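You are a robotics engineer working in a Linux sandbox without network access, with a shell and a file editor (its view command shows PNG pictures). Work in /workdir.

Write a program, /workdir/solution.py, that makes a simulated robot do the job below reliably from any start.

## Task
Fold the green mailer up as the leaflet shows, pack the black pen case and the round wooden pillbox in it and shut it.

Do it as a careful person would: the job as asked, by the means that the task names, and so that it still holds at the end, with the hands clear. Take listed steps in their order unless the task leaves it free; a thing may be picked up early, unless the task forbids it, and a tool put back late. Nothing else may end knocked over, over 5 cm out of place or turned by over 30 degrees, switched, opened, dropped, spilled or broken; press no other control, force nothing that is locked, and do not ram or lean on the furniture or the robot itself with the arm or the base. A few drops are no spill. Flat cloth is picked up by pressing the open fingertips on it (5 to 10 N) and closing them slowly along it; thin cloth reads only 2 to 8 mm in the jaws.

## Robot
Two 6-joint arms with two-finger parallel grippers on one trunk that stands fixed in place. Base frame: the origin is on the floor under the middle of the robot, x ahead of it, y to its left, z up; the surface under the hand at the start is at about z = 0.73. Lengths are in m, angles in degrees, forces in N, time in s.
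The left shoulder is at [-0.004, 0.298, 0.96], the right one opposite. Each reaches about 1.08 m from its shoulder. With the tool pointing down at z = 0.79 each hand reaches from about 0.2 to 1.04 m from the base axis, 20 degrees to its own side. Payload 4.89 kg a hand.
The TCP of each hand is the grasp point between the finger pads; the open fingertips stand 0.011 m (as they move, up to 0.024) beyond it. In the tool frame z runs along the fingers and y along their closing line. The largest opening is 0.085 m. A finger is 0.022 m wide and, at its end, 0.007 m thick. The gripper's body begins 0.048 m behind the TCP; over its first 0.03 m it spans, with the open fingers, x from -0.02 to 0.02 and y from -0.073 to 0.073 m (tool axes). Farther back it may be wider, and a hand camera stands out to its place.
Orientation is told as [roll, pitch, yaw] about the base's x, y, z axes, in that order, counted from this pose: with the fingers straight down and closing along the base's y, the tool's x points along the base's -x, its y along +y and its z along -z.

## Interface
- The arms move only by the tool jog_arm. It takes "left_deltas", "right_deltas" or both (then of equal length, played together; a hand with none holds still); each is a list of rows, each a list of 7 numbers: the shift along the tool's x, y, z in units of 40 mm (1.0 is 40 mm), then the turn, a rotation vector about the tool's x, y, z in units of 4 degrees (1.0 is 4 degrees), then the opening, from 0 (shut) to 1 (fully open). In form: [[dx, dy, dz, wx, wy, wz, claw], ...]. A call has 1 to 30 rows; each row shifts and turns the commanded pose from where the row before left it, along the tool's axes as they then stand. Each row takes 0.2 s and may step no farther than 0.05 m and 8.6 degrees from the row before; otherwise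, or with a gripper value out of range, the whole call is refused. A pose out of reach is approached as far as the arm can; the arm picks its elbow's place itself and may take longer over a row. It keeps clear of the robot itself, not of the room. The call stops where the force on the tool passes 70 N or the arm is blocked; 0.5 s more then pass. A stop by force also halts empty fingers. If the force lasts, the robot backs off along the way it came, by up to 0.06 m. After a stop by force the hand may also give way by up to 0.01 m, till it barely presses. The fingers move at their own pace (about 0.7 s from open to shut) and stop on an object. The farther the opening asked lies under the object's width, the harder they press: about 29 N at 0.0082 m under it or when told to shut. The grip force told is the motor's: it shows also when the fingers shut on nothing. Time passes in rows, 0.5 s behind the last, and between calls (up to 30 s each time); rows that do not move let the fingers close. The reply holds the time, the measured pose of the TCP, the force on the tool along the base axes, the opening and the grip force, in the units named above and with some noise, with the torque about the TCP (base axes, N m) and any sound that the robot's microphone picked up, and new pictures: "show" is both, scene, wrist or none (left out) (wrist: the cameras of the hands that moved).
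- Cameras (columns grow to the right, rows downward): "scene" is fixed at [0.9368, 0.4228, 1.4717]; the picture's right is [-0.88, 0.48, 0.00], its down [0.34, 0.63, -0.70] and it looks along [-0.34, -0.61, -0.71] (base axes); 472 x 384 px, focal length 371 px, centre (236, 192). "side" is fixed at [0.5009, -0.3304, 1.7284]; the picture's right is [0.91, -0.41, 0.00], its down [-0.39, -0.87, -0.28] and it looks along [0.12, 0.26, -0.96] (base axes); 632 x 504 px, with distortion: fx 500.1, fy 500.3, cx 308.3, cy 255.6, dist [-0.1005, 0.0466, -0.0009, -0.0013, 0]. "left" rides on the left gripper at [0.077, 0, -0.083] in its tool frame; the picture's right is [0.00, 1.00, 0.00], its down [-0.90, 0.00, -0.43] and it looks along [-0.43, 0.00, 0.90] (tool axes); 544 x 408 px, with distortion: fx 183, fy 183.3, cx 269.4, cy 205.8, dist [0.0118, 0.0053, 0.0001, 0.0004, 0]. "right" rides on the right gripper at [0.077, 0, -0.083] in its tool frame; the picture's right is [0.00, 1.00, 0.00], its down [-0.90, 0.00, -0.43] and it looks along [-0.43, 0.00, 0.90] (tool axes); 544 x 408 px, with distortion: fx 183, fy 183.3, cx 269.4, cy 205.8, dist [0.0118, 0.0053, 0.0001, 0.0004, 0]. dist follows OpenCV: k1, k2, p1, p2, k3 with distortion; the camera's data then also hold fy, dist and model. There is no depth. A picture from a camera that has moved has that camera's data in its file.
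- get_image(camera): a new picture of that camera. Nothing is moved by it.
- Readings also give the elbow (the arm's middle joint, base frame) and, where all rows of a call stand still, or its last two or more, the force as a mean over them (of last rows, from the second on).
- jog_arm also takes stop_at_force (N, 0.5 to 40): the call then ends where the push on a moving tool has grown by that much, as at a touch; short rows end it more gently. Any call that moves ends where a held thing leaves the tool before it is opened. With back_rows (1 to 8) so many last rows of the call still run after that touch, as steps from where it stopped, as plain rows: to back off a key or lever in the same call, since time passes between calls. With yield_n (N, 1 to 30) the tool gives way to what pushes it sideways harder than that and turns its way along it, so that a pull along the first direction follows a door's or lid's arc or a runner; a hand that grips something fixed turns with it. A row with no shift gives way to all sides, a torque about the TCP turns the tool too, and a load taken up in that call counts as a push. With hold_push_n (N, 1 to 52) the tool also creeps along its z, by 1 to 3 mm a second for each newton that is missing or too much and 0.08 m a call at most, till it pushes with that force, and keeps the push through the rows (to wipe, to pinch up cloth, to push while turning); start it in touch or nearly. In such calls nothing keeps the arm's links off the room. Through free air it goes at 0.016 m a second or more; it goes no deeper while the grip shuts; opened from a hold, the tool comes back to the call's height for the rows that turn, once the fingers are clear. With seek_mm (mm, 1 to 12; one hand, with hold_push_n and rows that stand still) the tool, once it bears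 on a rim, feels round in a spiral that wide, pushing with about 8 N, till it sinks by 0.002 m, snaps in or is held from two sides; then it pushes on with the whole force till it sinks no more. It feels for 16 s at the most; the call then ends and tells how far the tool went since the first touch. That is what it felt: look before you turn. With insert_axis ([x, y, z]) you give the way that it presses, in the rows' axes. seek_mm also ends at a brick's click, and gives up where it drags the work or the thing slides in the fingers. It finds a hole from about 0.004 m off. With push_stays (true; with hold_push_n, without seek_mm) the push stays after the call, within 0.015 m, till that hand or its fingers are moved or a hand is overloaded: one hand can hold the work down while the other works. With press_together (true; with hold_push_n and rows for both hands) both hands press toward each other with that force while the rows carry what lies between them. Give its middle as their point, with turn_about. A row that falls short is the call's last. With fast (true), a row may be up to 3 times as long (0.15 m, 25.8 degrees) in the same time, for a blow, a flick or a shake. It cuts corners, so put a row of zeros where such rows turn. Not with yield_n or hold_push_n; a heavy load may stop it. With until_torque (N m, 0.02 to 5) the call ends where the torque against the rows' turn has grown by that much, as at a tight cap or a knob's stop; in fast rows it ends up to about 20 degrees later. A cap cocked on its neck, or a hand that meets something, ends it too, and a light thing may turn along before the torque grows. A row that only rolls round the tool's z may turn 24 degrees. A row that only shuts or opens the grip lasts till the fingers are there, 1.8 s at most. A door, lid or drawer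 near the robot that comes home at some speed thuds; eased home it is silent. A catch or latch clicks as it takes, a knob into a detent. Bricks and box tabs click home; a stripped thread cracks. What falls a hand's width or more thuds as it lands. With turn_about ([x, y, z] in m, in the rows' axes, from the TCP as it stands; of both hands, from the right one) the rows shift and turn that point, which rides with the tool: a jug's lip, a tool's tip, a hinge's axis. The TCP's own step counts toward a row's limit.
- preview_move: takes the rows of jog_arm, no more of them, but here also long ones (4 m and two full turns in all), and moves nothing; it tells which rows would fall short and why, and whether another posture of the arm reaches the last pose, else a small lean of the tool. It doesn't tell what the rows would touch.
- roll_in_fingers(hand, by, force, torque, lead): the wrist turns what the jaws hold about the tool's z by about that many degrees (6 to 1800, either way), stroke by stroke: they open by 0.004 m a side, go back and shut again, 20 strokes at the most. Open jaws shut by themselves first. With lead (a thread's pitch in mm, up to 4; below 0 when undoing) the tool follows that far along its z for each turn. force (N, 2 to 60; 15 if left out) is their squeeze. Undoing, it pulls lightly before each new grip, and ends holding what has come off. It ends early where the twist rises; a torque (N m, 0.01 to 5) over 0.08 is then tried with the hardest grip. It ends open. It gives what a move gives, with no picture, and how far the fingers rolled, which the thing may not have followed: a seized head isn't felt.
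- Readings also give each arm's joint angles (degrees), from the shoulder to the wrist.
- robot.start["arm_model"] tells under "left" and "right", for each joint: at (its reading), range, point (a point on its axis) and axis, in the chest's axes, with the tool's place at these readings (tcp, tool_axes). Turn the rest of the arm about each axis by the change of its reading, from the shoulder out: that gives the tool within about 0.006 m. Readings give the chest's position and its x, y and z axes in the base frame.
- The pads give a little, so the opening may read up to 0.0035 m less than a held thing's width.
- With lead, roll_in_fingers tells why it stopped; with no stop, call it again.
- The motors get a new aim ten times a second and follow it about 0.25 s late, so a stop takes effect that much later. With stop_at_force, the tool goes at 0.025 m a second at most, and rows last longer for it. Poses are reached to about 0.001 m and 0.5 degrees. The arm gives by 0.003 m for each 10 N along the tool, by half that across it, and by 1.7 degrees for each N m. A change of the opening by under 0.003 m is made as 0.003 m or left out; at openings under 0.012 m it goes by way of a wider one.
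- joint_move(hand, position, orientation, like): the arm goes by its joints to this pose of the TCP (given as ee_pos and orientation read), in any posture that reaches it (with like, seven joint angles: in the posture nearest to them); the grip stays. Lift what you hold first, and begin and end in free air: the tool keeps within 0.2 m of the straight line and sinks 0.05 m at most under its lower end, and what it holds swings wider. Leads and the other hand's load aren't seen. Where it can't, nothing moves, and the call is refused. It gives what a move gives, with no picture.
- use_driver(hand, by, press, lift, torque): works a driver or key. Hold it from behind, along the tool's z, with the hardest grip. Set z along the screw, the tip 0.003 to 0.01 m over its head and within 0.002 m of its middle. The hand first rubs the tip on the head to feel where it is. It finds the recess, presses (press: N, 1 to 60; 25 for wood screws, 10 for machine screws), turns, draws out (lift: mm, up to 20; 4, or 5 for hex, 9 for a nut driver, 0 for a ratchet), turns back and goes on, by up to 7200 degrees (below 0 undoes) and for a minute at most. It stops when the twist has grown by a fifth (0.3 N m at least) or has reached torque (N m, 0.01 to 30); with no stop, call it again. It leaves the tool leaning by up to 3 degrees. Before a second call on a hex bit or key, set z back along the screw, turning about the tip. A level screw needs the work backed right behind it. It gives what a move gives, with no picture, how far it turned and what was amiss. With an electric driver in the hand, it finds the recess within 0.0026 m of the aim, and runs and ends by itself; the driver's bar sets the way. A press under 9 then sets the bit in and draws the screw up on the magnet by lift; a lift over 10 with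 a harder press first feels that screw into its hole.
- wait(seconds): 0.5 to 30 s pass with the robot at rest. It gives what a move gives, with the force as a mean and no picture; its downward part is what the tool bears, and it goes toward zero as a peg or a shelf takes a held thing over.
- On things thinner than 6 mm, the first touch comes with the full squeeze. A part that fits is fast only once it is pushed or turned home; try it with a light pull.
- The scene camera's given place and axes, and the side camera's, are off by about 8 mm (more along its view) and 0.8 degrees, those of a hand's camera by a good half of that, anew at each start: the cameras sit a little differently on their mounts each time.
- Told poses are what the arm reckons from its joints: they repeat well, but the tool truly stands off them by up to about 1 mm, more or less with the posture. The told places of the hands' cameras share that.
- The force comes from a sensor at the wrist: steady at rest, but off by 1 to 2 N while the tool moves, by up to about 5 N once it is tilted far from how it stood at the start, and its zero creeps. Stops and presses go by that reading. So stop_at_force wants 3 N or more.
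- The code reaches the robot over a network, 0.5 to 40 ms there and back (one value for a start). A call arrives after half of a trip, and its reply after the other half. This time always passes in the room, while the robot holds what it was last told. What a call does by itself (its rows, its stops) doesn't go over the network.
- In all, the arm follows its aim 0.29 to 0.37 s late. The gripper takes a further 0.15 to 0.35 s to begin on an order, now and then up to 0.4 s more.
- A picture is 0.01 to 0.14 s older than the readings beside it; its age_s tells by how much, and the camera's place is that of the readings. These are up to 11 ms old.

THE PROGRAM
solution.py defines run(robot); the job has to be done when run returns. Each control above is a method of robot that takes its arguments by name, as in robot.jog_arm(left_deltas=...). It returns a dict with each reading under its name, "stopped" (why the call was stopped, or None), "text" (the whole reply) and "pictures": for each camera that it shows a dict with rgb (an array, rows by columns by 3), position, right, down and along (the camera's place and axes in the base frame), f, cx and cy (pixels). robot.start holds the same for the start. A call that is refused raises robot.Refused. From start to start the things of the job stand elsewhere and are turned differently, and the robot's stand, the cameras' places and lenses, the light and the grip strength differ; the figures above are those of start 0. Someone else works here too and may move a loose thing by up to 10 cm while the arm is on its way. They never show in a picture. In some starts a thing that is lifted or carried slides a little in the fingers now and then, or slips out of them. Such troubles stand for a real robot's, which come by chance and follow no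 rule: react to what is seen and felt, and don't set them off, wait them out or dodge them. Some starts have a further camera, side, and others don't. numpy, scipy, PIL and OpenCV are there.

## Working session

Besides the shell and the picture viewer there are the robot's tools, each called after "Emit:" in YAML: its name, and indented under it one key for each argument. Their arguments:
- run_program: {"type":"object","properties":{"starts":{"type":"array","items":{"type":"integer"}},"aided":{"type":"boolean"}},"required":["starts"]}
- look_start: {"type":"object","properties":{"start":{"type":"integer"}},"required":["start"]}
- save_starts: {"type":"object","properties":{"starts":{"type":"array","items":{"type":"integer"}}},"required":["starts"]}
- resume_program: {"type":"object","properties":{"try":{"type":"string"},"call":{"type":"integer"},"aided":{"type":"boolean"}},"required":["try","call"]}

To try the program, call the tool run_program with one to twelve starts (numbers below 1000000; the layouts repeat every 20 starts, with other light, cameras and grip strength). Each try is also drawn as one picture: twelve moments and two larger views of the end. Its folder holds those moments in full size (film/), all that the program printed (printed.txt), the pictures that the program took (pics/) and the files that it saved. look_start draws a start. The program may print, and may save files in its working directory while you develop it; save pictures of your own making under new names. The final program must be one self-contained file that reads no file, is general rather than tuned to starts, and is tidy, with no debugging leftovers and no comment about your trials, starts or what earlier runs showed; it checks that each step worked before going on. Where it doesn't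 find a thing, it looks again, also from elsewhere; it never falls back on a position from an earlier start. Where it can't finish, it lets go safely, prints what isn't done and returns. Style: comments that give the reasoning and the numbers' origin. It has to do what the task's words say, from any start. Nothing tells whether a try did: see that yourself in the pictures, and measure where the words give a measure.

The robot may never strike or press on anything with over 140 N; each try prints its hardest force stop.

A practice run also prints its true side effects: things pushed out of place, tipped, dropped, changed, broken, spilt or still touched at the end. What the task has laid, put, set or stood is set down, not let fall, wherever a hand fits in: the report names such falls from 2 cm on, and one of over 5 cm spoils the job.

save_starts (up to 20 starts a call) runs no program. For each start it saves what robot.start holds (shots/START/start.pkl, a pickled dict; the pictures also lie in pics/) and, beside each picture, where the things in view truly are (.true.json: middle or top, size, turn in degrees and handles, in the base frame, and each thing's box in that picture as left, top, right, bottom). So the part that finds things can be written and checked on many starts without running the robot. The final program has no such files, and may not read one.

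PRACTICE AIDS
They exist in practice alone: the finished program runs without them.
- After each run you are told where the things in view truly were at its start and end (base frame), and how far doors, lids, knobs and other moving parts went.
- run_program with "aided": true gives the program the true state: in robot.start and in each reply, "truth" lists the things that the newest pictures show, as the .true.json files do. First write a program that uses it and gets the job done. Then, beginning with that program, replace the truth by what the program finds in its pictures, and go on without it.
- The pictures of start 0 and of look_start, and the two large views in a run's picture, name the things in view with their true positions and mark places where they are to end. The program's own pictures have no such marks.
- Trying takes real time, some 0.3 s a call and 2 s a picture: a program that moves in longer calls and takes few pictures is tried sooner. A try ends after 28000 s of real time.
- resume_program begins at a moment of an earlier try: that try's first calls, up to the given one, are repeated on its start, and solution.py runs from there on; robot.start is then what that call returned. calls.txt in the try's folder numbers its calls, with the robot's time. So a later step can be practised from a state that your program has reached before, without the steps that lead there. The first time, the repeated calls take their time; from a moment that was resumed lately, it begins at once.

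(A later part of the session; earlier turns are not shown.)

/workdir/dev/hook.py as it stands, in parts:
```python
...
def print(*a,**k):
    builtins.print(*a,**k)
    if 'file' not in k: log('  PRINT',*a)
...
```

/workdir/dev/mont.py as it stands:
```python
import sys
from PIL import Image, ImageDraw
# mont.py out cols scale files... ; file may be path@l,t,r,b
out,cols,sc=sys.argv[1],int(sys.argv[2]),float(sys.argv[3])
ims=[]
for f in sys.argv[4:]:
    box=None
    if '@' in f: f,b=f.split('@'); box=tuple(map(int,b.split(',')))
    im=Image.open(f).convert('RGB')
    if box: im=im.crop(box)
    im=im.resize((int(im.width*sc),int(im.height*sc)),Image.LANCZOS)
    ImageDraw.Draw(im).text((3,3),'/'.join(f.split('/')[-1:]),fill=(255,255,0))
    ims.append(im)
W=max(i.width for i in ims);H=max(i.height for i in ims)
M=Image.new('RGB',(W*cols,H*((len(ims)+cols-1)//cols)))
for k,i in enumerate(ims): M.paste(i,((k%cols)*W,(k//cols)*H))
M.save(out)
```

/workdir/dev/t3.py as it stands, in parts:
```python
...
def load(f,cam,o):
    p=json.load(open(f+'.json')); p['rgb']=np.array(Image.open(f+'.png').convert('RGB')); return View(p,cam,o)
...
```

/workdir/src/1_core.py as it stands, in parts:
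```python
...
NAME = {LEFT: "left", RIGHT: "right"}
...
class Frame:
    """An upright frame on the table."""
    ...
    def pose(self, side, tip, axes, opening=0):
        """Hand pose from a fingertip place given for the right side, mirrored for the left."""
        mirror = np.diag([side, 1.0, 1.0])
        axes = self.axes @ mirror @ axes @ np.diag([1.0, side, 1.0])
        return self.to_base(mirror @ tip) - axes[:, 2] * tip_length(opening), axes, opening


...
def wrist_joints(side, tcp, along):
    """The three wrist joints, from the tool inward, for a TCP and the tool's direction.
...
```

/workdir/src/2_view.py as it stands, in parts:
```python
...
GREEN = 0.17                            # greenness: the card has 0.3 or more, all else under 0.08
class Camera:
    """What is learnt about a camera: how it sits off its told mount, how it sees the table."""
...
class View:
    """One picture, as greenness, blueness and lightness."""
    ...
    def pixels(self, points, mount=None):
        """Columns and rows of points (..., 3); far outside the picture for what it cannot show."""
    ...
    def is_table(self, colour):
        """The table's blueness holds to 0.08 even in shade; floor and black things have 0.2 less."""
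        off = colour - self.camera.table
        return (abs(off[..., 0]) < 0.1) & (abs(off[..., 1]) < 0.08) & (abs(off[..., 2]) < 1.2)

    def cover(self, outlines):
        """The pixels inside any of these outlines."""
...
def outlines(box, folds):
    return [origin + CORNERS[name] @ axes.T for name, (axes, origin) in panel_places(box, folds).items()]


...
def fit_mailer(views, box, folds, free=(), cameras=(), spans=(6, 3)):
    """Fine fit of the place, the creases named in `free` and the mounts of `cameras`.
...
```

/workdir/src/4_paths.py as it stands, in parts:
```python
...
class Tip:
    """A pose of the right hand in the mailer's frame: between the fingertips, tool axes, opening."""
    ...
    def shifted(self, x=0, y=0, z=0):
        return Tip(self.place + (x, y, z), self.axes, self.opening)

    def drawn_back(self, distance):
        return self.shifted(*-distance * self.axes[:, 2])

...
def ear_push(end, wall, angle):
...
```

```bash
cd /workdir; grep -v '^      #' runs/044_start21/log.txt | cut -c1-260; echo; grep -v '^      #' runs/044_start0/log.txt | cut -c1-260
```

```text
0 find the mailer
    find pen case 0.76 (array([161.9, 414.7]), 88) true (array([164.6, 417.9,   9. ]), 88, 0)
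    find pillbox 0.73 (array([  2.8, 395.4]), 4) true (array([  3.5, 399.4,  10. ]), -70, 0)
  [look] t=18 [698.9 -62.6 175.9] q=0.98 err=[ 2.  -0.4] 0.1 tilt=0  | 
   >> 21.8 stopped in row 2 (right hand): the force on the tool changed by as much as was asked; the commanded pose now l
  table [446.2   3.5 -89.6] [-863.7  692.7] 478 mounts [ 2.   2.5  2.5  0.   0.3 -0.5] [ 5.9  5.4 -8.4  0.3  0.1 -0. ]
   pen case [ 508. -464.   84.] ([0.505, -0.467, 0.739], -96.0)
   pillbox [ 668. -456.    0.] ([0.667, -0.46, 0.74], -74.0)
1 fold up the front and back walls
  [look] t=28 [698.  -62.2 175.9] q=0.95 err=[ 1.  -0.2] 0.1 tilt=0  | 
  [look] t=43 [537.8 -33.8 258.8] q=0.97 err=[ 0.4 -0.8] 0.2 tilt=0  | 
  [look] t=48 [537.5 -33.4 258.8] q=0.98 err=[ 0.7 -0.4] 0.2 tilt=0  | 
  [look] t=56 [535.  -53.5 267.8] q=0.96 err=[ 0.5 -1. ] 0.2 tilt=0  | 
  [look] t=61 [534.6 -53.6 267.8] q=0.98 err=[ 0.4 -0.6] 0.2 tilt=0  | 
  [look] t=68 [535.1 -58.4 269.7] q=0.96 err=[-0.4 -1.1] 0.3 tilt=0  | 
  [look1] t=73 [535.7 -58.1 269.6] q=0.97 err=[-0.1 -1.7] 0.4 tilt=0  | 
  [look] t=99 [541.2 -58.6 270. ] q=0.91 err=[ 0.4 -0.2] -0.0 tilt=0 B~38 | B=38
   >> 162.6 stopped in row 3 (left hand): the held thing left the tool; the commanded pose is now the measured one
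  [look] t=168 [545.1 -58.9 270.8] q=0.81 err=[ 0.1 -1.1] 0.2 tilt=0 F~86 B~86 | beL=-6 beR=-6 feL=-10 feR=-10
  moved: why None routegap 100.0 roles 1 1
2 fold in the right ears
  [look1] t=176 [549.1 -58.9 270.1] q=0.75 err=[ 0.1 -4.1] 0.9 tilt=0  | B=84 F=87 beL=-6 feL=-10 feR=-10
  [look] t=205 [546.4 -58.7 271. ] q=0.89 err=[ 0.2 -1.4] -0.0 tilt=0 feR~92 beR~86 F~87 B~73 | beL=-6 beR=86 feL=-10 feR=92
3 fold in the left ears
  [look1] t=214 [547.6 -58.9 271.3] q=0.89 err=[ 0.1 -0.6] -0.3 tilt=0  | B=73 F=87 beR=86 feL=-10 feR=92
  [look] t=243 [548.4 -58.8 271.2] q=0.93 err=[ 0.1 -1.4] -0.2 tilt=0 feL~92 beL~88 F~87 B~69 | beL=89 beR=86 feL=94 feR=92
4 roll in the left wall
  [look1] t=252 [549.6 -58.9 271.6] q=0.95 err=[ 0.1 -0.6] -0.6 tilt=0  | B=68 F=87 beL=89 beR=86 feL=94 feR=92
   >> 290.0 stopped in row 2 (left hand): the held thing left the tool; the commanded pose is now the measured one
   >> 295.6 heard: click, click
  [look] t=309 [549.7 -56.3 271.4] q=0.90 err=[ 0.7 -1.7] -0.4 tilt=0 outL~88 F~87 B~88 | beL=90 beR=86 feL=90 feR=92 inL=90 outL=90 topL=90
5 roll in the right wall
  [look1] t=317 [550.5 -56.4 271.2] q=0.89 err=[ 0.6 -0.5] -0.2 tilt=1  | B=88 F=88 beL=90 beR=86 feL=90 feR=92 inL=90 outL=90 topL=90
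   >> 338.0 stopped in row 17 (right hand): the held thing left the tool; the commanded pose is now the measured one
   >> 347.4 heard: click, click
  [look] t=361 [550.1 -56.1 271.3] q=0.85 err=[ 0.8 -2.1] -0.3 tilt=0 outR~87 F~88 B~90 | beL=90 beR=90 inL=90 inR=88 outL=90 outR=90 topL=90 topR=91
6 fold the right wing
  [look1] t=370 [550.8 -56.8 271. ] q=0.83 err=[ 0.2 -1.8] 0.0 tilt=0  | B=89 F=89 beL=90 feL=90 feR=90 inL=90 inR=88 outL=90 topL=90 topR=91
  [look] t=390 [552.3 -56.3 271.2] q=0.88 err=[ 0.6 -2.3] -0.2 tilt=0 wingR~88 lid~-2 | beL=90 beR=90 inL=90 inR=88 outL=90 outR=90 topL=90 topR=91 wingR=90
7 fold the left wing
  [look1] t=398 [553.4 -55.9 271.4] q=0.84 err=[ 1.  -1.4] -0.4 tilt=0  | B=89 F=89 beR=90 feL=90 feR=90 inL=90 inR=88 outR=90 topL=90 topR=91 wingR=90
  [look] t=419 [556.2 -57.5 272.2] q=0.85 err=[ 0.4 -2.2] -0.2 tilt=0 wingL~87 lid~-1 | beL=90 beR=90 inL=90 inR=88 outL=90 outR=90 topL=90 topR=91 wingL=89 wingR=89
8 fold the flap
  [look1] t=427 [557.3 -57.5 272. ] q=0.80 err=[-0.6 -2.3] -0.0 tilt=0  | B=89 F=89 beL=90 feL=90 feR=90 inL=90 inR=88 outL=90 topL=90 topR=91 wingL=89
  [look] t=456 [557.7 -56.7 272.2] q=0.84 err=[ 0.2 -2.7] -0.2 tilt=0 lid~-20 flap~121 | beL=90 beR=90 flap=57 inL=90 inR=88 lid=-19 outL=90 outR=90 topL=89 topR=91 wingL=88 wingR=89
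  PRINT Trying again: the flap rests at 121 degrees.
  [look] t=458 [557.6 -56.4 272.2] q=0.85 err=[ 0.5 -2.7] -0.2 tilt=0 lid~-20 flap~121 | beL=90 beR=90 flap=57 inL=90 inR=88 lid=-19 outL=90 outR=90 topL=89 topR=91 wingL=88 wingR=89
  [look1] t=466 [558.9 -56.3 272.1] q=0.83 err=[ 0.6 -2. ] -0.1 tilt=0  | B=90 F=89 beL=90 feL=90 feR=90 inL=90 inR=89 lid=-19 outL=90 topL=89 topR=91 wingL=88
  [look] t=493 [559.7 -56.9 272.1] q=0.83 err=[ 0.  -2.7] -0.1 tilt=0 lid~-25 flap~126 | beL=90 beR=90 flap=64 inL=90 inR=89 lid=-27 outL=90 outR=90 topL=89 topR=91 wingL=88 wingR=89
  PRINT Trying again: the flap rests at 126 degrees.
  [look] t=495 [559.8 -56.5 272. ] q=0.85 err=[ 0.4 -2.8] -0.0 tilt=0 lid~-25 flap~134 | beL=90 beR=90 flap=64 inL=90 inR=89 lid=-27 outL=90 outR=90 topL=89 topR=91 wingL=88 wingR=89
  [look1] t=504 [560.9 -56.5 272.2] q=0.80 err=[ 0.4 -1.9] -0.2 tilt=1  | B=91 F=89 beL=90 feL=90 feR=90 inL=90 inR=89 lid=-26 outL=90 topL=89 topR=91 wingL=88
  !! FAILED the flap is not between the fingers ['fold_flap:self.pinch(side, bending[0], "flap", 70)', 'pinch:self.check_pinch(side, panel)', 'check_pinch:raise Failed(f"the {panel} is not betwee']
  <failed> t=514 (array([-0.5,  1.2,  2. ]), 0) B=87.3 F=88.4 beL=89.5 beR=89.5 feL=89.5 feR=89.5 flap=63.0 inL=90.3 inR=88.7 lid=-49.2 outL=89.6 topL=89.1 topR=90.7 wingL=88.4 wingR=88.6 FL [-1.2  0.9  7.8] FR [-0.  -1.4  0.5] o=3.2,0.0
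  PRINT Given up: the flap is not between the fingers. Not done: fold the flap; pack the pen case; pack the pillbox; shut the lid.

0 find the mailer
    find pen case 0.59 (array([232.5, 175.6]), -13) true (array([232.5, 175.6,   9. ]), -14, 0)
    find pillbox 0.69 (array([297.9,  70. ]), -73) true (array([303.3,  69.6,  10. ]), 58, 0)
  [look] t=18 [ 567.   -70.5 -106.8] q=0.97 err=[ 0.7 -0.8] -0.2 tilt=0  | 
   >> 23.0 stopped in row 2 (right hand): the force on the tool changed by as much as was asked; the commanded pose now l
  table [448.5   1.3 -89.8] [-818.6  585.8] 459 mounts [ 5.1 -2.4  3.  -0.5  0.1  0. ] [-0.8  6.4 -0.1  0.7  0.1 -0. ]
   pen case [ 668. -344.   60.] ([0.668, -0.344, 0.739], -121.0)
   pillbox [ 548. -376.    0.] ([0.546, -0.381, 0.74], -49.0)
1 fold up the front and back walls
  [look] t=30 [ 567.5  -70.2 -106.8] q=0.97 err=[ 1.2 -1.2] -0.2 tilt=0  | 
  [look] t=38 [541.  -66.9 -94.5] q=0.99 err=[ 0.1 -1. ] -0.5 tilt=0  | 
  [look] t=43 [541.4 -66.9 -94.5] q=0.99 err=[ 0.2 -1.4] -0.5 tilt=0  | 
  [look] t=51 [537.7 -70.6 -91.1] q=0.99 err=[ 0.5 -0.7] 0.1 tilt=0  | 
  [look1] t=56 [537.4 -71.  -91. ] q=0.96 err=[-0.  -0.5] 0.0 tilt=0  | 
  [look] t=83 [540.9 -71.4 -90.3] q=0.95 err=[-0.4 -0.9] 0.3 tilt=0 B~37 | B=37
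   >> 147.2 stopped in row 4 (left hand): the held thing left the tool; the commanded pose is now the measured one
  [look] t=152 [543.9 -72.2 -89.6] q=0.81 err=[-0.2 -1.9] -0.4 tilt=0 F~86 B~86 | beL=-8 beR=-8 feL=-8 feR=-8
  moved: why None routegap 52.0 roles 1 1
2 fold in the right ears
  [look1] t=163 [545.9 -73.  -90. ] q=0.75 err=[-1.  -2.9] 0.0 tilt=0  | B=84 F=86 beL=-8 feL=-8 feR=-8
  [look] t=175 [548.9 -56.7 -75. ] q=0.83 err=[-0.2 -2. ] -0.0 tilt=0 F~86 B~83 | beL=-8 beR=-8 feL=-8 feR=-8
  [look1] t=184 [549.2 -57.2 -75. ] q=0.84 err=[-0.5 -1.1] 0.0 tilt=0  | B=82 F=85 beL=-8 feL=-8 feR=-8
   >> 187.1 the right forearm leant on something, up to 42 N
   >> 187.1 stops so far: 1
   >> 187.1 stopped in row 7 (right hand): the arm was blocked; the commanded pose is now the measured one
  !! FAILED an arm was stopped (stopped in row 7 (right hand): the arm was blocked; the commanded pose is now the measured one) ['fold_ears:self.go(side, Tip((220, 10, 110), near.a']
  <failed> t=187 (array([ 0., -1.,  2.]), 0) B=82.0 F=85.3 beL=-7.6 beR=-7.6 feL=-7.7 FL [-0.2  1.8  1.2] FR [ 0.3  0.6 -0.3] o=2.7,0.0
   >> 188.8 the right forearm leant on something, up to 42 N
   >> 188.8 stops so far: 2
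   >> 188.8 stopped in row 6 (right hand): the arm was blocked; the commanded pose is now the measured one
   >> 191.8 the right forearm leant on something, up to 14 N
   >> 191.8 stops so far: 2
  PRINT Trying again: an arm was stopped (stopped in row 7 (right hand): the arm was blocked; the commanded pose is now the measured one).
   >> 194.9 the right forearm leant on something, up to 9 N
   >> 194.9 stops so far: 2
   >> 195.9 stops so far: 2
  [look] t=196 [549.3 -56.1 -75. ] q=0.83 err=[-0.4 -1.2] -0.0 tilt=0 feR~-8 beR~-6 F~85 B~82 | beL=-8 beR=-8 feL=-8 feR=-8
   >> 198.5 stops so far: 2
   >> 200.8 stops so far: 2
   >> 203.0 stops so far: 2
   >> 204.3 stops so far: 2
   >> 205.3 stops so far: 2
  [look1] t=205 [550.8 -56.1 -75.2] q=0.93 err=[-0.8 -2.7] 0.2 tilt=0  | B=81 F=85 beL=-8 feL=-8 feR=-8
   >> 207.3 the right forearm leant on something, up to 30 N
   >> 207.3 stops so far: 3
   >> 207.3 stopped in row 7 (right hand): the arm was blocked; the commanded pose is now the measured one
  !! FAILED an arm was stopped (stopped in row 7 (right hand): the arm was blocked; the commanded pose is now the measured one) ['fold_ears:self.go(side, Tip((220, 10, 110), near.a']
  <failed> t=207 (array([-0.2, -0.3,  2. ]), 0) B=81.3 F=84.5 beL=-7.6 feL=-7.7 FL [-0.3  1.   0.9] FR [ 0.4  0.4 -0.4] o=2.7,0.0
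   >> 208.9 the right forearm leant on something, up to 40 N
   >> 208.9 hardest press of base, trunk or arm so far: 37 N
   >> 208.9 stops so far: 4
   >> 208.9 stopped in row 5 (right hand): the arm was blocked (forearm on something outside); the commanded pose is now t
   >> 212.2 the right forearm leant on something, up to 15 N
   >> 212.2 hardest press of base, trunk or arm so far: 37 N
   >> 212.2 stops so far: 4
  PRINT Trying again: an arm was stopped (stopped in row 7 (right hand): the arm was blocked; the commanded pose is now the measured one).
   >> 215.4 the right forearm leant on something, up to 11 N
   >> 215.4 hardest press of base, trunk or arm so far: 37 N
   >> 215.4 stops so far: 4
   >> 216.4 hardest press of base, trunk or arm so far: 37 N
   >> 216.4 stops so far: 4
  [look] t=216 [550.1 -55.3 -75.1] q=0.88 err=[ 0.4 -1.2] 0.1 tilt=0 feR~-6 beR~-6 F~84 B~82 | beL=-8 beR=-8 feL=-8 feR=-8
   >> 219.0 hardest press of base, trunk or arm so far: 37 N
   >> 219.0 stops so far: 4
   >> 221.4 hardest press of base, trunk or arm so far: 37 N
   >> 221.4 stops so far: 4
   >> 223.5 hardest press of base, trunk or arm so far: 37 N
   >> 223.5 stops so far: 4
   >> 224.8 hardest press of base, trunk or arm so far: 37 N
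   >> 224.8 stops so far: 4
   >> 225.8 hardest press of base, trunk or arm so far: 37 N
   >> 225.8 stops so far: 4
  [look1] t=226 [551.4 -55.5 -75.1] q=0.91 err=[-1.1 -2.2] 0.1 tilt=0  | B=81 F=84 beL=-8 feL=-8 feR=-8
   >> 228.6 the right forearm leant on something, up to 58 N
   >> 228.6 hardest press of base, trunk or arm so far: 37 N
   >> 228.6 stops so far: 5
   >> 228.6 stopped in row 7 (right hand): the arm was blocked (forearm on something outside); the commanded pose is now t
  !! FAILED an arm was stopped (stopped in row 7 (right hand): the arm was blocked (forearm on something outside); the commanded pose is now the measured one) ['fold_ears:self.go(side, Tip((220, 10, 110), near.a']
  <failed> t=229 (array([-0.5, -1. ,  2. ]), 0) B=80.6 F=84.3 beL=-7.6 beR=-7.6 feL=-7.7 FL [-0.2  1.6  0.9] FR [0.8 0.8 0.1] o=2.7,0.0
   >> 230.4 the right forearm leant on something, up to 32 N
   >> 230.4 hardest press of base, trunk or arm so far: 37 N
   >> 230.4 stops so far: 6
   >> 230.4 stopped in row 6 (right hand): the arm was blocked; the commanded pose is now the measured one
   >> 233.3 the right forearm leant on something, up to 4 N
   >> 233.3 hardest press of base, trunk or arm so far: 37 N
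   >> 233.3 stops so far: 6
  PRINT Given up: an arm was stopped (stopped in row 7 (right hand): the arm was blocked (forearm on something outside); the commanded pose is now the measured one). Not done: fold in the right ears; fold in the left ears; roll in the left wall; roll in the ri
```

View /workdir/runs/044_start0/film.png

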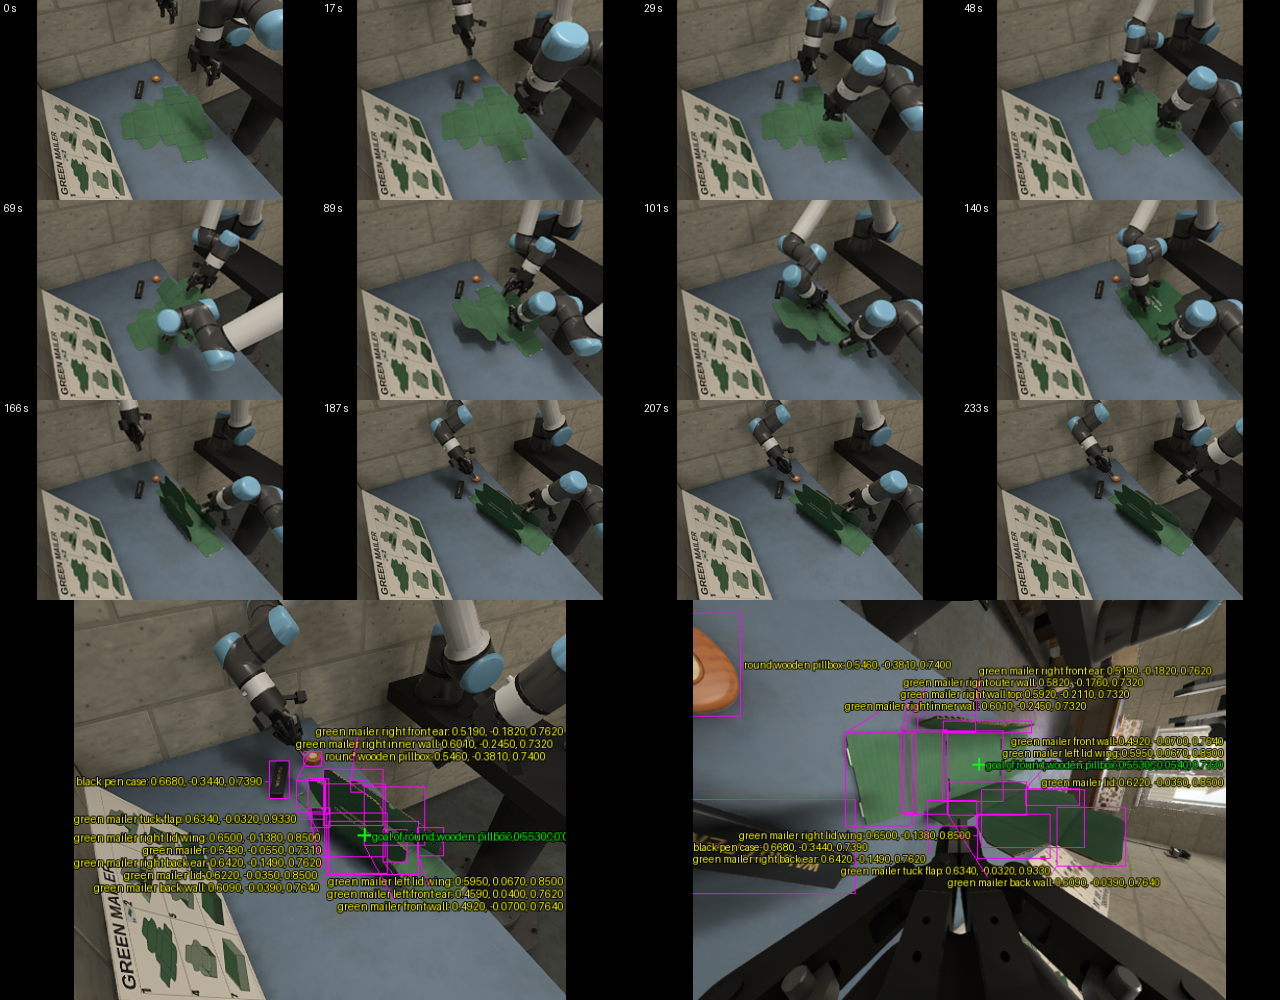

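```bash
cd /workdir; ls runs/044_start0 runs/044_start0/film; ls runs/044_start0/pics | tail -30; sed -n 95,112p runs/044_start0/calls.txt | cut -c1-300; python - <<'E'
import pickle,json
d=pickle.load(open('shots/0/start.pkl','rb'))
print(json.dumps(d['arm_model'],default=str)[:3500])
E
```

```text
runs/044_start0:
calls.txt
ck.pkl
film
film.png
finds.pkl
log.txt
looks.pkl
pics
printed.txt
solution.py

runs/044_start0/film:
00_0s.png
01_17s.png
02_29s.png
03_48s.png
04_69s.png
05_89s.png
06_101s.png
07_140s.png
08_166s.png
09_187s.png
10_207s.png
11_233s.png
127_right.json
127_right.png
132_left.json
132_left.png
133_right.json
133_right.png
140_right.json
140_right.png
142_side.json
142_side.png
143_scene.json
143_scene.png
144_left.json
144_left.png
145_right.json
145_right.png
150_left.json
150_left.png
151_right.json
151_right.png
158_right.json
158_right.png
160_side.json
160_side.png
161_scene.json
161_scene.png
162_left.json
162_left.png
163_right.json
163_right.png
95 182.0 s jog_arm
96 183.3 s jog_arm
97 184.3 s wait
98 184.4 s get_image
99 187.1 s jog_arm
100 187.1 s get_image
101 187.1 s get_image
102 187.2 s get_image
103 187.2 s get_image
104 188.8 s jog_arm
105 191.8 s jog_arm
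106 194.9 s jog_arm
107 195.9 s wait
108 195.9 s get_image
109 196.0 s get_image
110 198.5 s jog_arm
111 200.8 s jog_arm
112 203.0 s jog_arm
{"left": {"at": [27.76, 20.97, 0.0, 80.5, 101.52, 90.02, 27.81], "range": [[-170.0, 170.0], [-95.0, 112.0], [0.0, 0.0], [2.0, 164.0], [-66.0, 273.0], [-170.0, 170.0], [-175.0, 175.0]], "point": [[0.06, 0.42, 0.0], [-0.0043, 0.2979, 0.0], [-0.0043, 0.2979, 0.0], [0.1913, 0.343, 0.3969], [0.5313, 0.164, 0.3189], [0.4721, 0.0516, 0.3189], [0.5607, 0.0051, 0.219]], "axis": [[0.0, 0.0, -1.0], [0.4658, 0.8849, 0.0], [0.0, 0.0, 0.0], [0.4658, 0.8849, 0.0], [-0.4658, -0.8849, 0.0], [0.8849, -0.4658, 0.0009], [-0.001, 0.0001, 1.0]], "slides": [false, false, false, false, false, false, false], "tcp": [0.5609, 0.0051, 0.077], "tool_axes": [[-1.0, -0.0009, -0.001], [-0.0009, 1.0, -0.0001], [0.001, -0.0001, -1.0]]}, "right": {"at": [-17.88, -14.42, 0.0, 113.42, 99.06, 90.08, -17.91], "range": [[-170.0, 170.0], [-95.0, 112.0], [0.0, 0.0], [2.0, 164.0], [-66.0, 273.0], [-170.0, 170.0], [-175.0, 175.0]], "point": [[0.06, -0.42, 0.0], [0.1024, -0.2887, 0.0], [0.1024, -0.2887, 0.0], [-0.0386, -0.3808, 0.4116], [0.3299, -0.4997, 0.3503], [0.3689, -0.3789, 0.3503], [0.4641, -0.4097, 0.2504]], "axis": [[0.0, 0.0, 1.0], [0.307, 0.9517, 0.0], [0.0, 0.0, 0.0], [0.307, 0.9517, 0.0], [-0.307, -0.9517, 0.0], [-0.9517, 0.307, -0.0011], [0.0006, -0.0017, -1.0]], "slides": [false, false, false, false, false, false, false], "tcp": [0.4642, -0.41, 0.1084], "tool_axes": [[-1.0, -0.0005, -0.0006], [-0.0005, 1.0, -0.0017], [0.0006, -0.0017, -1.0]]}}
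```

```bash
cd /workdir; ls runs/044_start0/pics | head -30;  python dev/mont.py m0.png 2 1.5 runs/044_start0/pics/142_side.png runs/044_start0/pics/143_scene.png; python - <<'E'
import sys,pickle
exec(''.join(open(f).read() for f in ['src/1_core.py','src/2_view.py','src/3_table.py','src/4_paths.py']))
np.set_printoptions(precision=0,suppress=True)
box=Frame(549.2,-57.2,730,-75)
tip=ear_push(1,82,-25); near=tip.shifted(25)
for t in (Tip((220,10,110),near.axes),near.drawn_back(50),near,tip):
    tcp,axes,_=box.pose(1,*t); print(tcp, wrist_joints(1,tcp,axes[:,2]).tolist())
E
```

```text
000_left.json
000_left.png
000_right.json
000_right.png
000_scene.json
000_scene.png
000_side.json
000_side.png
003_left.json
003_left.png
004_right.json
004_right.png
008_left.json
008_left.png
009_right.json
009_right.png
013_left.json
013_left.png
014_right.json
014_right.png
018_left.json
018_left.png
019_right.json
019_right.png
027_left.json
027_left.png
028_right.json
028_right.png
035_left.json
035_left.png
[ 624. -285.  855.] [[700.9753627062161, -460.7276602377607, 1001.6501345285346], [626.833961220728, -440.04527592448886, 1065.4881448741414], [592.7091047571417, -562.374725246145, 1065.4881448741414]]
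[ 695. -222.  794.] [[772.2657906068624, -398.0361011946738, 941.1528829864553], [691.638392811739, -385.2797182144452, 998.9153051833184], [671.7920730116771, -510.71943915798715, 998.9153051833184]]
[ 679. -186.  764.] [[756.2683177429969, -361.67247145730676, 910.7922622040412], [673.0218386881173, -352.6514687391161, 965.4607653381485], [659.3395873673836, -478.91229401281805, 965.4607653381485]]
[ 672. -162.  764.] [[749.7978416154339, -337.52432580008, 910.7922622040412], [664.7952664522151, -331.2537680987778, 963.0918063869112], [655.45198733033, -457.90961334585097, 963.0918063869112]]
```

View /workdir/m0.png

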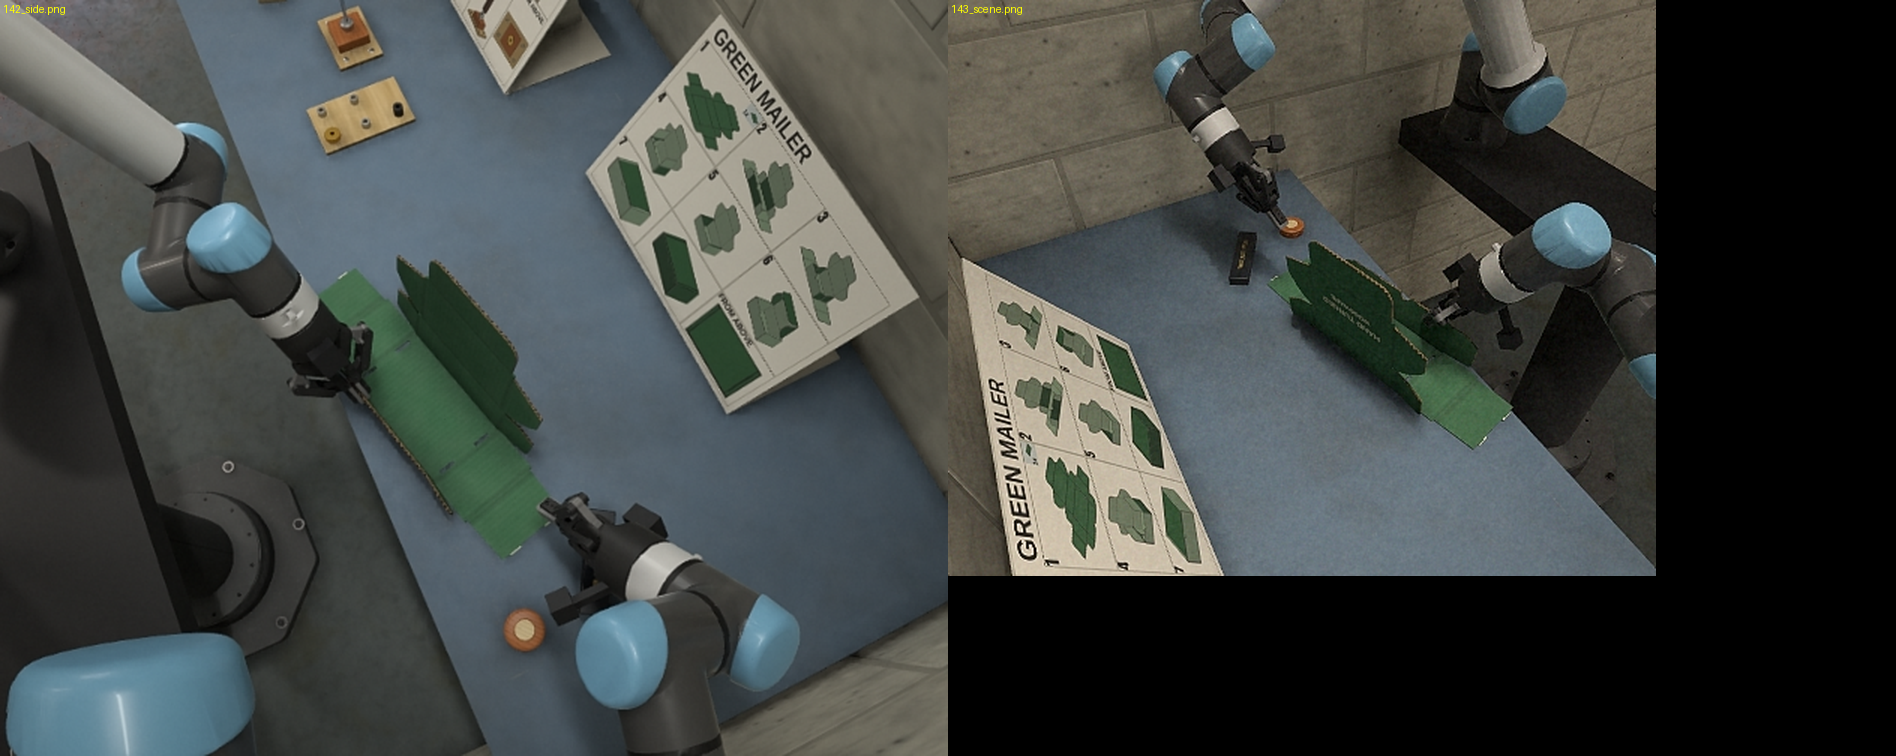

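```bash
cd /workdir; cat dev/dry.py; cat dev/t5.py; cat dev/xb.py; ls shots; cat dev/geo.py | head -130
```

```text
# kinematic dry run: real survey pictures, then no vision; reports reach margins and hand/arm gaps per step
import pickle,sys,glob,time,traceback
sys.path.insert(0,'/workdir/dev'); import geo,reach
for f in sorted(glob.glob('/workdir/src/[0-9]_*.py')): exec(compile(open(f).read(),f,'exec'))
np.set_printoptions(precision=0,suppress=True,linewidth=200)
class Fake:
    def __init__(s,start,pics):
        s.start=start; s.pics=pics; s.t=0; s.P={}; s.bad={}; s.q={}
        for side,n in NAME.items(): s.P[side]=[1000*np.array(start[n+'_ee_pos']),Rotation.from_euler('xyz',start[n+'_orientation'],degrees=True).as_matrix()@DOWN,85]
    def reply(s):
        r={'stopped':None,'text':'click, click','time_s':s.t}
        for side,n in NAME.items():
            p,R,w=s.P[side]; r[n+'_ee_pos']=p/1000; r[n+'_orientation']=Rotation.from_matrix(R@DOWN).as_euler('xyz',degrees=True); r[n+'_opening']=max(w,s.held)/1000; r[n+'_wrist_force']=[0,0,0]
        return r
    held=3
    def wait(s,seconds): s.t+=seconds; return s.reply()
    def get_image(s,camera): return {'pictures':{camera:s.pics[camera].pop(0)}}
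    def note(s,k,v):
        if v<s.bad.get(k,(1e9,))[0]: s.bad[k]=(v,[f.lineno for f in traceback.extract_stack() if 'job' in f.filename][-2:])
    def jog_arm(s,left_deltas=None,right_deltas=None,**k):
        n=len(left_deltas or right_deltas); s.t+=0.2*n+0.5
        for i in range(n):
            for side,d in ((LEFT,left_deltas),(RIGHT,right_deltas)):
                if d:
                    p,R,w=s.P[side]; r=np.array(d[i]); assert np.linalg.norm(r[:3])*40<50 and np.linalg.norm(r[3:6])*4<8.6 and 0<=r[6]<=1
                    s.P[side]=[p+R@r[:3]*40,R@turn(*r[3:6]*4),r[6]*85]
            if i%2==0 or i==n-1:
                for side in NAME:
                    m,s.q[side],_=reach.margins(side,s.P[side],s.q.get(side)); j=min(m,key=m.get)
                    if m[j]<5: s.note(NAME[side][0]+j,m[j])
                    if job.table:
                        J=job.table.frame.from_base(wrist_joints(side,s.P[side][0],s.P[side][1][:,2])); v=job.table.ends[1]-64-J[:,0].max()
                        if v<20: s.note('wall',v)
                if np.linalg.norm(s.P[1][0]-s.P[-1][0])<260:
                    g=geo.hh(s.P[1],s.P[-1])
                    if g<25: s.note('hh',g)
                g=1000*geo.armgap(reach.ARM[1].links(s.q[1]),reach.ARM[-1].links(s.q[-1]))
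                if g<30: s.note('arms',g)
        return s.reply()
def dry(start,pics,upto=99):
    global job
    r=Fake(start,pics); job=Job(r)
    for i,(what,step) in enumerate(job.steps()):
        if i>upto: break
        job.why=job.gap=None; t=time.time(); r.bad={}
        if 'pack' in what: r.held=THINGS[what[9:]][1]
        step()
        if i==0:
            job.look=lambda *a,**k:[]; job.views=lambda *a:[]; things=dict(job.things)
            globals()['find_thing']=lambda v,n,*a:things[n]
        print(i,what[:22],f't={r.t:.0f} cpu={time.time()-t:.0f}',job.table.frame.from_base(job.box.origin)[:2],round(wrap(job.box.yaw-job.table.frame.yaw)),(job.opener,job.creaser,job.gap) if i==1 else (job.why if job.why else ''),' '.join(f'{k}:{v[0]:.0f}@{v[1]}' for k,v in r.bad.items()))
if __name__=='__main__':
    ft=find_thing
    for run,s in (('034_start21',1),('034_start38',18)):
        V,tr=pickle.load(open(f'/workdir/runs/{run}/survey.pkl','rb')); st=pickle.load(open(f'/workdir/shots/{s}/start.pkl','rb')); find_thing=ft
        dry(st,{c:[v[c] for v in V[1:]] for c in ('left','right')})
import pickle,sys,time,glob,json
for f in sorted(glob.glob('/workdir/src/[123]_*.py')): exec(open(f).read())
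np.set_printoptions(precision=2,suppress=True,linewidth=220)
def edge_angle(views, box, folds, name):
    points, normals = RIMS[name]
    free = abs(points[:, 0]) > abs(PANELS[name][1][0]) + 5
    def contrast(angle):
        axes, origin = panel_places(box, {**folds, name: angle})[name]
        across = origin + (points[free, None] + normals[free, None] * sweep(-5, 5, 1)[:, None]) @ axes.T
        return np.nansum([np.minimum(np.ptp(view.sample(across)[..., 2], axis=1), 0.5) for view in views])/free.sum()
    A=sweep(-30,130,5); s=np.array([contrast(a) for a in A]); return A[s.argmax()],s
L,cams=pickle.load(open(glob.glob(f'/workdir/runs/{sys.argv[1]}*/looks.pkl')[0],'rb'))
C=[]
for s in NAME: c=Camera(); c.mount,c.table=cams[s]; C.append(c)
ims=[]
for t,pics,o,place,folds,free,TRUE in L:
    if 'front wall' not in folds or 'left outer wall' in folds: continue
    views=[View(p,C[i],o[i]) for i,p in pics]
    fr=('front wall','back wall')
    box,f=search_mailer(views,Frame(*place[:2],730,place[2]),folds,fr); box,f,q=fit_mailer(views,box,f,fr,spans=(9,5,3))
    ims.append(np.hstack([p['rgb'][:260,:,::-1] for i,p in pics]))
    for side in 'left','right':
        for e in 'front','back':
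            a,s=edge_angle(views,box,f,f'{side} {e} ear'); print(round(t),side,e,a,TRUE.get(e[0]+'e'+side[0].upper()),s[::2])
cv2.imwrite('/workdir/m0.png',np.vstack(ims))
def exp(job):
    side=LEFT; go=lambda *p,**k: job.go(side,*p,**k); h=job.hands
    C=('left',)
    def A(z,out=0,w=0,x=90,back=-32,y=15): return Tip((x,y,z),lean(out,back),w)
    go(A(27,-4,40,84),A(19,-10,40,89))
    go(*[A(19,-10)]*3)
    go(*(A(19,3*i-10) for i in range(1,5)),A(19),A(19)); T('rot',C)
    go(*[A(19,w=14)]*2,A(6,w=14),A(6,w=14),step=4); T('6',C)
    go(A(6),A(6),A(6)); T('shut',C)
    for z in (0,-6,-11):
        go(A(z),A(z),step=3); T(f'z{z} tip={job.box.from_base(h.fingertip(side))}',C)
        go(*[A(z,w=14)]*3); T(f'eased tip={job.box.from_base(h.fingertip(side))}',C)
        go(*[A(z)]*3); T(f'shut tip={job.box.from_base(h.fingertip(side))}',C)
    go(A(13),*[A(13,w=30)]*3,A(90,w=30)); T('free')
_s=Job.steps
def steps3(job):
    _s(job); return [('exp',lambda: exp(job))]
Job.steps=steps3
0
1
10
11
12
13
14
15
16
17
18
19
2
3
4
5
6
7
8
9
import numpy as np, math, cv2, pickle
from scipy.spatial.transform import Rotation as Rot
from scipy.spatial import cKDTree
def rot(axis, deg):
    a = np.asarray(axis, float); return Rot.from_rotvec(a/np.linalg.norm(a)*math.radians(deg)).as_matrix()
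def mir(P): return [(-x,y) for x,y in P]
EAR=[(90,59),(140,59),(143,62),(143,103),(119,118),(90,120)]
WING=[(82,124),(97,128),(112,138),(127,153),(139,172),(139,205),(82,224)]
PAN={'base':(None,None,None,[(-93,-56.5),(93,-56.5),(93,56.5),(-93,56.5)]),
 'front':('base',(0,-56.5),(-1,0,0),[(-90,-56.5),(90,-56.5),(90,-121),(-90,-121)]),
 'back':('base',(0,56.5),(1,0,0),[(-90,56.5),(90,56.5),(90,121.5),(-90,121.5)]),
 'lid':('back',(0,121.5),(1,0,0),[(-82,121.5),(82,121.5),(82,231),(-82,231)]),
 'flap':('lid',(0,231.2),(1,0,0),[(-78,231),(78,231),(78,272),(73,283),(62,290),(-62,290),(-73,283),(-78,272)])}
for n,s in (('R',1),('L',-1)):
    f=lambda P:[(s*x,y) for x,y in P]; ax=(0,-s,0)
    PAN['fear'+n]=('front',(s*90,0),ax,f([(x,-y) for x,y in EAR]))
    PAN['bear'+n]=('back',(s*90,0),ax,f(EAR))
    PAN['wing'+n]=('lid',(s*82,0),ax,f(WING))
    PAN['out'+n]=('base',(s*93.3,0),ax,f([(93.3,-58),(158.3,-58),(158.3,58),(93.3,58)]))
    PAN['top'+n]=('out'+n,(s*158.3,0),ax,f([(158.3,-54),(165.2,-54),(165.2,54),(158.3,54)]))
    PAN['in'+n]=('top'+n,(s*165.2,0),ax,f([(165.2,-53.5),(229,-51),(229,51),(165.2,53.5)]))
def frames(A):
    T={}
    for n,(par,piv,ax,P) in PAN.items():
        if par is None: T[n]=(np.eye(3),np.array([0,0,1.5])); continue
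        R0,t0=T[par]; R=rot(ax,A.get(n,0)); p=np.array([*piv,0.])
        T[n]=(R0@R,t0+R0@(p-R@p))
    return T
def on(A,n,x,y,d=0):
    R,t=frames(A)[n]; return t+R@np.array([x,y,d],float)
def tiplen(w): return 11+math.sqrt(57.5**2-(w/2-5.7)**2)-44
def hand_parts(w):
    """convex prisms: (name, yz polygon, x half range); z forward from TCP"""
    h=w/2; t=tiplen(w); P=[]
    k=w/85
    knee=(60+12*k,-68-27*k)
    for s in (1,-1):
        m=lambda L:[(s*a,b) for a,b in L]
        P.append(('tip%d'%s,m([(h,t),(h+7,t),(h+12,t-9),(h+12,t-42),(h,t-42)]),(-11,11)))
        P.append(('fol',m([(h,t-42),(h+14,t-42),(h+31,t-50),(h+31,t-56),(h+2,t-52)]),(-14,14)))
        P.append(('coup',m([(h+31,t-50),(knee[0]+3,knee[1]),(knee[0]-4,knee[1]-7),(36,-85),(h+20,t-56)]),(-14,14)))
        P.append(('link',m([(h+1,t-45),(h+13,t-45),(20,-84),(7,-84)]),(-19.5,19.5)))
    P.append(('palm',[(-20,-50),(20,-50),(42,-80),(42,-90),(-42,-90),(-42,-80)],(-15,15)))
    P.append(('body',[(-42,-90),(42,-90),(38,-210),(-38,-210)],(-38,38)))
    P.append(('cam',[(-20,-83),(20,-83),(20,-130),(-20,-130)],(60,105)))
    P.append(('box',[(-20,-85),(20,-85),(20,-135),(-20,-135)],(-58,-30)))
    return P
_c={}
def hand_pts(w):
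    w=round(w)
    if w in _c: return _c[w]
    pts=[];lab=[]
    for n,poly,(x0,x1) in hand_parts(w):
        poly=np.array(poly,float)
        for a,b in zip(poly,np.roll(poly,-1,0)):
            for u in np.linspace(0,1,int(np.linalg.norm(b-a)/5)+2)[:-1]:
                for x in np.linspace(x0,x1,int((x1-x0)/8)+2):
                    q=a+(b-a)*u
                    if n=='body' and math.hypot(x,q[0])>44: continue
                    pts.append((x,*q)); lab.append(n)
    _c[w]=np.array(pts),np.array(lab); return _c[w]
def polydist(Q,poly):
    poly=np.array(poly,float); d=np.full(len(Q),1e9); cr=[]
    for a,b in zip(poly,np.roll(poly,-1,0)):
        e=b-a; u=np.clip((Q[:,:2]-a)@e/(e@e),0,1); d=np.minimum(d,np.linalg.norm(Q[:,:2]-a-u[:,None]*e,axis=1))
        cr.append(e[0]*(Q[:,1]-a[1])-e[1]*(Q[:,0]-a[0]))
    cr=np.array(cr); ins=(cr>=0).all(0)|(cr<=0).all(0)
    return np.hypot(np.where(ins,0,d),Q[:,2])-1.5
def clear(A,p,R,w,edge=-1e9,lim=12):
    """p = TCP (mm). returns {(part,panel):clearance}"""
    pts,lab=hand_pts(w); W=p+pts@R.T; o={}
    for n,(Rn,tn) in frames(A).items():
        d=polydist((W-tn)@Rn,PAN[n][3])
        for l in set(lab[d<lim]): o[l,n]=d[lab==l].min()
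    d=np.hypot(np.maximum(W[:,2],0),np.maximum(edge-W[:,1],0))
    for l in set(lab[d<lim]): o[l,'table']=d[lab==l].min()
    return o
def hh(a,b):
    A=a[0]+hand_pts(a[2])[0]@a[1].T; B=b[0]+hand_pts(b[2])[0]@b[1].T
    return cKDTree(A).query(B)[0].min()
def fmt(o): return ' '.join(f'{a}/{b}:{v:.0f}' for (a,b),v in sorted(o.items(),key=lambda x:x[1]))
def draw(A,hands,az=20,el=25,sc=1.1,size=(460,420),ctr=(0,0,90)):
    V=rot([1,0,0],-(90-el))@rot([0,0,1],-az); faces=[]
    for n,(R,t) in frames(A).items(): faces.append((t+np.c_[np.array(PAN[n][3],float),np.zeros(len(PAN[n][3]))]@R.T,(70,160,80)))
    for (p,R,w),col in zip(hands,((200,120,60),(90,90,220))):
        for n,poly,(x0,x1) in hand_parts(w):
            a=[p+R@np.array([x0,*q]) for q in poly]; b=[p+R@np.array([x1,*q]) for q in poly]
            faces+=[(np.array(a),col),(np.array(b),col)]+[(np.array([a[i-1],a[i],b[i],b[i-1]]),col) for i in range(len(a))]
    im=np.full((size[1],size[0],3),255,np.uint8); zb=np.full(im.shape[:2],-1e9)
    yy,xx=np.mgrid[:size[1],:size[0]]
    for F,col in faces:
        Q=(F-ctr)@V.T; uv=np.c_[size[0]/2+Q[:,0]*sc,size[1]/2-Q[:,1]*sc]
        c,_,rk,_=np.linalg.lstsq(np.c_[uv,np.ones(len(uv))],Q[:,2],rcond=1e-6)
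        if rk<3: continue
        m=np.zeros(im.shape[:2],np.uint8); cv2.fillPoly(m,[np.round(uv).astype(np.int32)],1); cv2.polylines(m,[np.round(uv).astype(np.int32)],True,2)
        z=np.clip(c[0]*xx+c[1]*yy+c[2],Q[:,2].min(),Q[:,2].max()); k=(m>0)&(z>zb-0.3); zb[k]=z[k]
        sh=0.6+0.4/np.sqrt(1+(c[0]*sc)**2+(c[1]*sc)**2)
        im[k]=np.array(col)*sh; im[k&(m==2)]=0
    return im
# ---- arms
class Arm:
    def __init__(s,start,h):
        m=start['arm_model'][h]; idx=[0,1,3,4,5,6]
        s.at=np.array(m['at'])[idx]; s.rng=np.array(m['range'])[idx]; s.pt=np.array(m['point'])[idx]+start['chest position']; s.ax=np.array(m['axis'])[idx]
        s.tcp=np.array(m['tcp'])+start['chest position']; s.R=np.array(m['tool_axes']).T; s.q=s.at.copy()
    def fk(s,q):
        R=np.eye(3);t=np.zeros(3);P=[];Ax=[]
        for i in range(6):
            P.append(R@s.pt[i]+t); Ax.append(R@s.ax[i]); Ri=rot(s.ax[i],q[i]-s.at[i]); t=t+R@(s.pt[i]-Ri@s.pt[i]); R=R@Ri
        return R@s.tcp+t,R@s.R,np.array(P),np.array(Ax)
    def ik(s,p,Rt,q=None):
        q=(s.q if q is None else q).copy()
        for it in range(60):
            x,R,P,Ax=s.fk(q); e=np.r_[p-x,0.3*Rot.from_matrix(Rt@R.T).as_rotvec()]
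            if np.linalg.norm(e)<2e-4: break
            J=np.vstack([np.cross(Ax,x-P).T,0.3*Ax.T]); d=J.T@np.linalg.solve(J@J.T+1e-4*np.eye(6),e)
            d=np.degrees(d); d*=min(1,15/np.abs(d).max()); q=np.clip(q+d,s.rng[:,0],s.rng[:,1])
        s.q=q; return q,np.linalg.norm(e)
    def links(s,q):
        x,R,P,Ax=s.fk(q); w=x-R[:,2]*0.242; out=[]
        for a,b,r in ((P[2],P[3],0.05),(P[3],P[4],0.05),(P[4],w,0.05),(w+0*w,w-R[:,2]*0.02,0.05),(w,x-R[:,2]*0.12,0.042)):
            for u in np.linspace(0,1,12): out.append([*(a+(b-a)*u),r])
        return np.array(out)
def armgap(a,b): return (np.linalg.norm(a[:,None,:3]-b[None,:,:3],axis=2)-a[:,None,3]-b[None,:,3]).min()
def lean(ax,ay,spin=0):
    """wrist leans by the rotation vector (ax toward +X, ay toward +Y) in deg; spin 0: camera toward -Y, spin 90: camera toward +X"""
    R0=np.column_stack([[0,-1,0],[-1,0,0],[0,0,-1]])
    return Rot.from_rotvec(np.radians([-ay,ax,0])).as_matrix()@rot([0,0,1],spin)@R0
def hand(tip,R,w=0): return (np.asarray(tip,float)-R[:,2]*tiplen(w),R,w)
```

```bash
cd /workdir; cat > dev/t6.py <<'E'
import pickle,sys,time,glob,json
for f in sorted(glob.glob('/workdir/src/[123]_*.py')): exec(open(f).read())
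np.set_printoptions(precision=2,suppress=True,linewidth=220)
L,cams=pickle.load(open(glob.glob(f'/workdir/runs/{sys.argv[1]}*/looks.pkl')[0],'rb'))
C=[]
for s in NAME: c=Camera(); c.mount,c.table=cams[s]; C.append(c)
ims=[]
for t,pics,o,place,folds,free,TRUE in L:
    if 'flap' not in free: continue
    views=[View(p,C[i],o[i]) for i,p in pics]
    box=Frame(*place[:2],730,place[2])
    f={**folds,'lid':TRUE['lid'],'flap':TRUE['flap']}
    box,f,q=fit_mailer(views,box,f,free,spans=(9,5,3)); print(t,q,f['lid'],f['flap'],TRUE['lid'],TRUE['flap'])
    votes = [np.select([view.colour[..., 0] > GREEN, view.is_table(view.colour), np.isnan(view.colour[..., 0])],[1, -1, 0], -0.2) for view in views]
    print([int(sum(vote[view.cover(outlines(box,{**f,'flap':a})) > 0].sum() for view, vote in zip(views, votes))) for a in range(0,150,10)])
    row=[]
    for v in views:
        im=v.picture['rgb'][:,:,::-1].copy()
        for ff,col in ((f,(0,0,255)),({**f,'flap':121},(255,0,0))):
            for o_ in outlines(box,ff)[3:5]: cv2.polylines(im,[np.int32(v.pixels(o_))],True,col,1)
        row+=[v.picture['rgb'][:300,:,::-1],im[:300]]
    ims.append(np.hstack(row))
cv2.imwrite('/workdir/m0.png',np.vstack(ims[:1]))
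E
python dev/t6.py 044_start21
```

```text
455.5 0.8579234972677595 -19.50884983901917 58.57223772605703 -18.9 56.7
[18479, 19415, 20589, 22198, 24033, 25884, 26191, 25790, 25706, 25726, 25848, 25979, 25999, 25992, 25985]
457.7 0.8623853211009175 -19.606689179840597 58.82109357942322 -18.9 56.7
[18479, 19384, 20762, 22314, 24182, 25934, 26260, 25861, 25749, 25784, 25894, 26019, 26037, 26030, 26021]
493.1 0.850091407678245 -24.69119036568137 64.63681395734638 -26.6 63.8
[19261, 19782, 20687, 22052, 23654, 25444, 26727, 26632, 26429, 26406, 26519, 26645, 26671, 26667, 26667]
495.3 0.8547794117647058 -24.725849999445778 64.85539789513426 -26.6 63.8
[19335, 19853, 20816, 22137, 23718, 25528, 26766, 26699, 26470, 26450, 26562, 26700, 26727, 26721, 26719]
```

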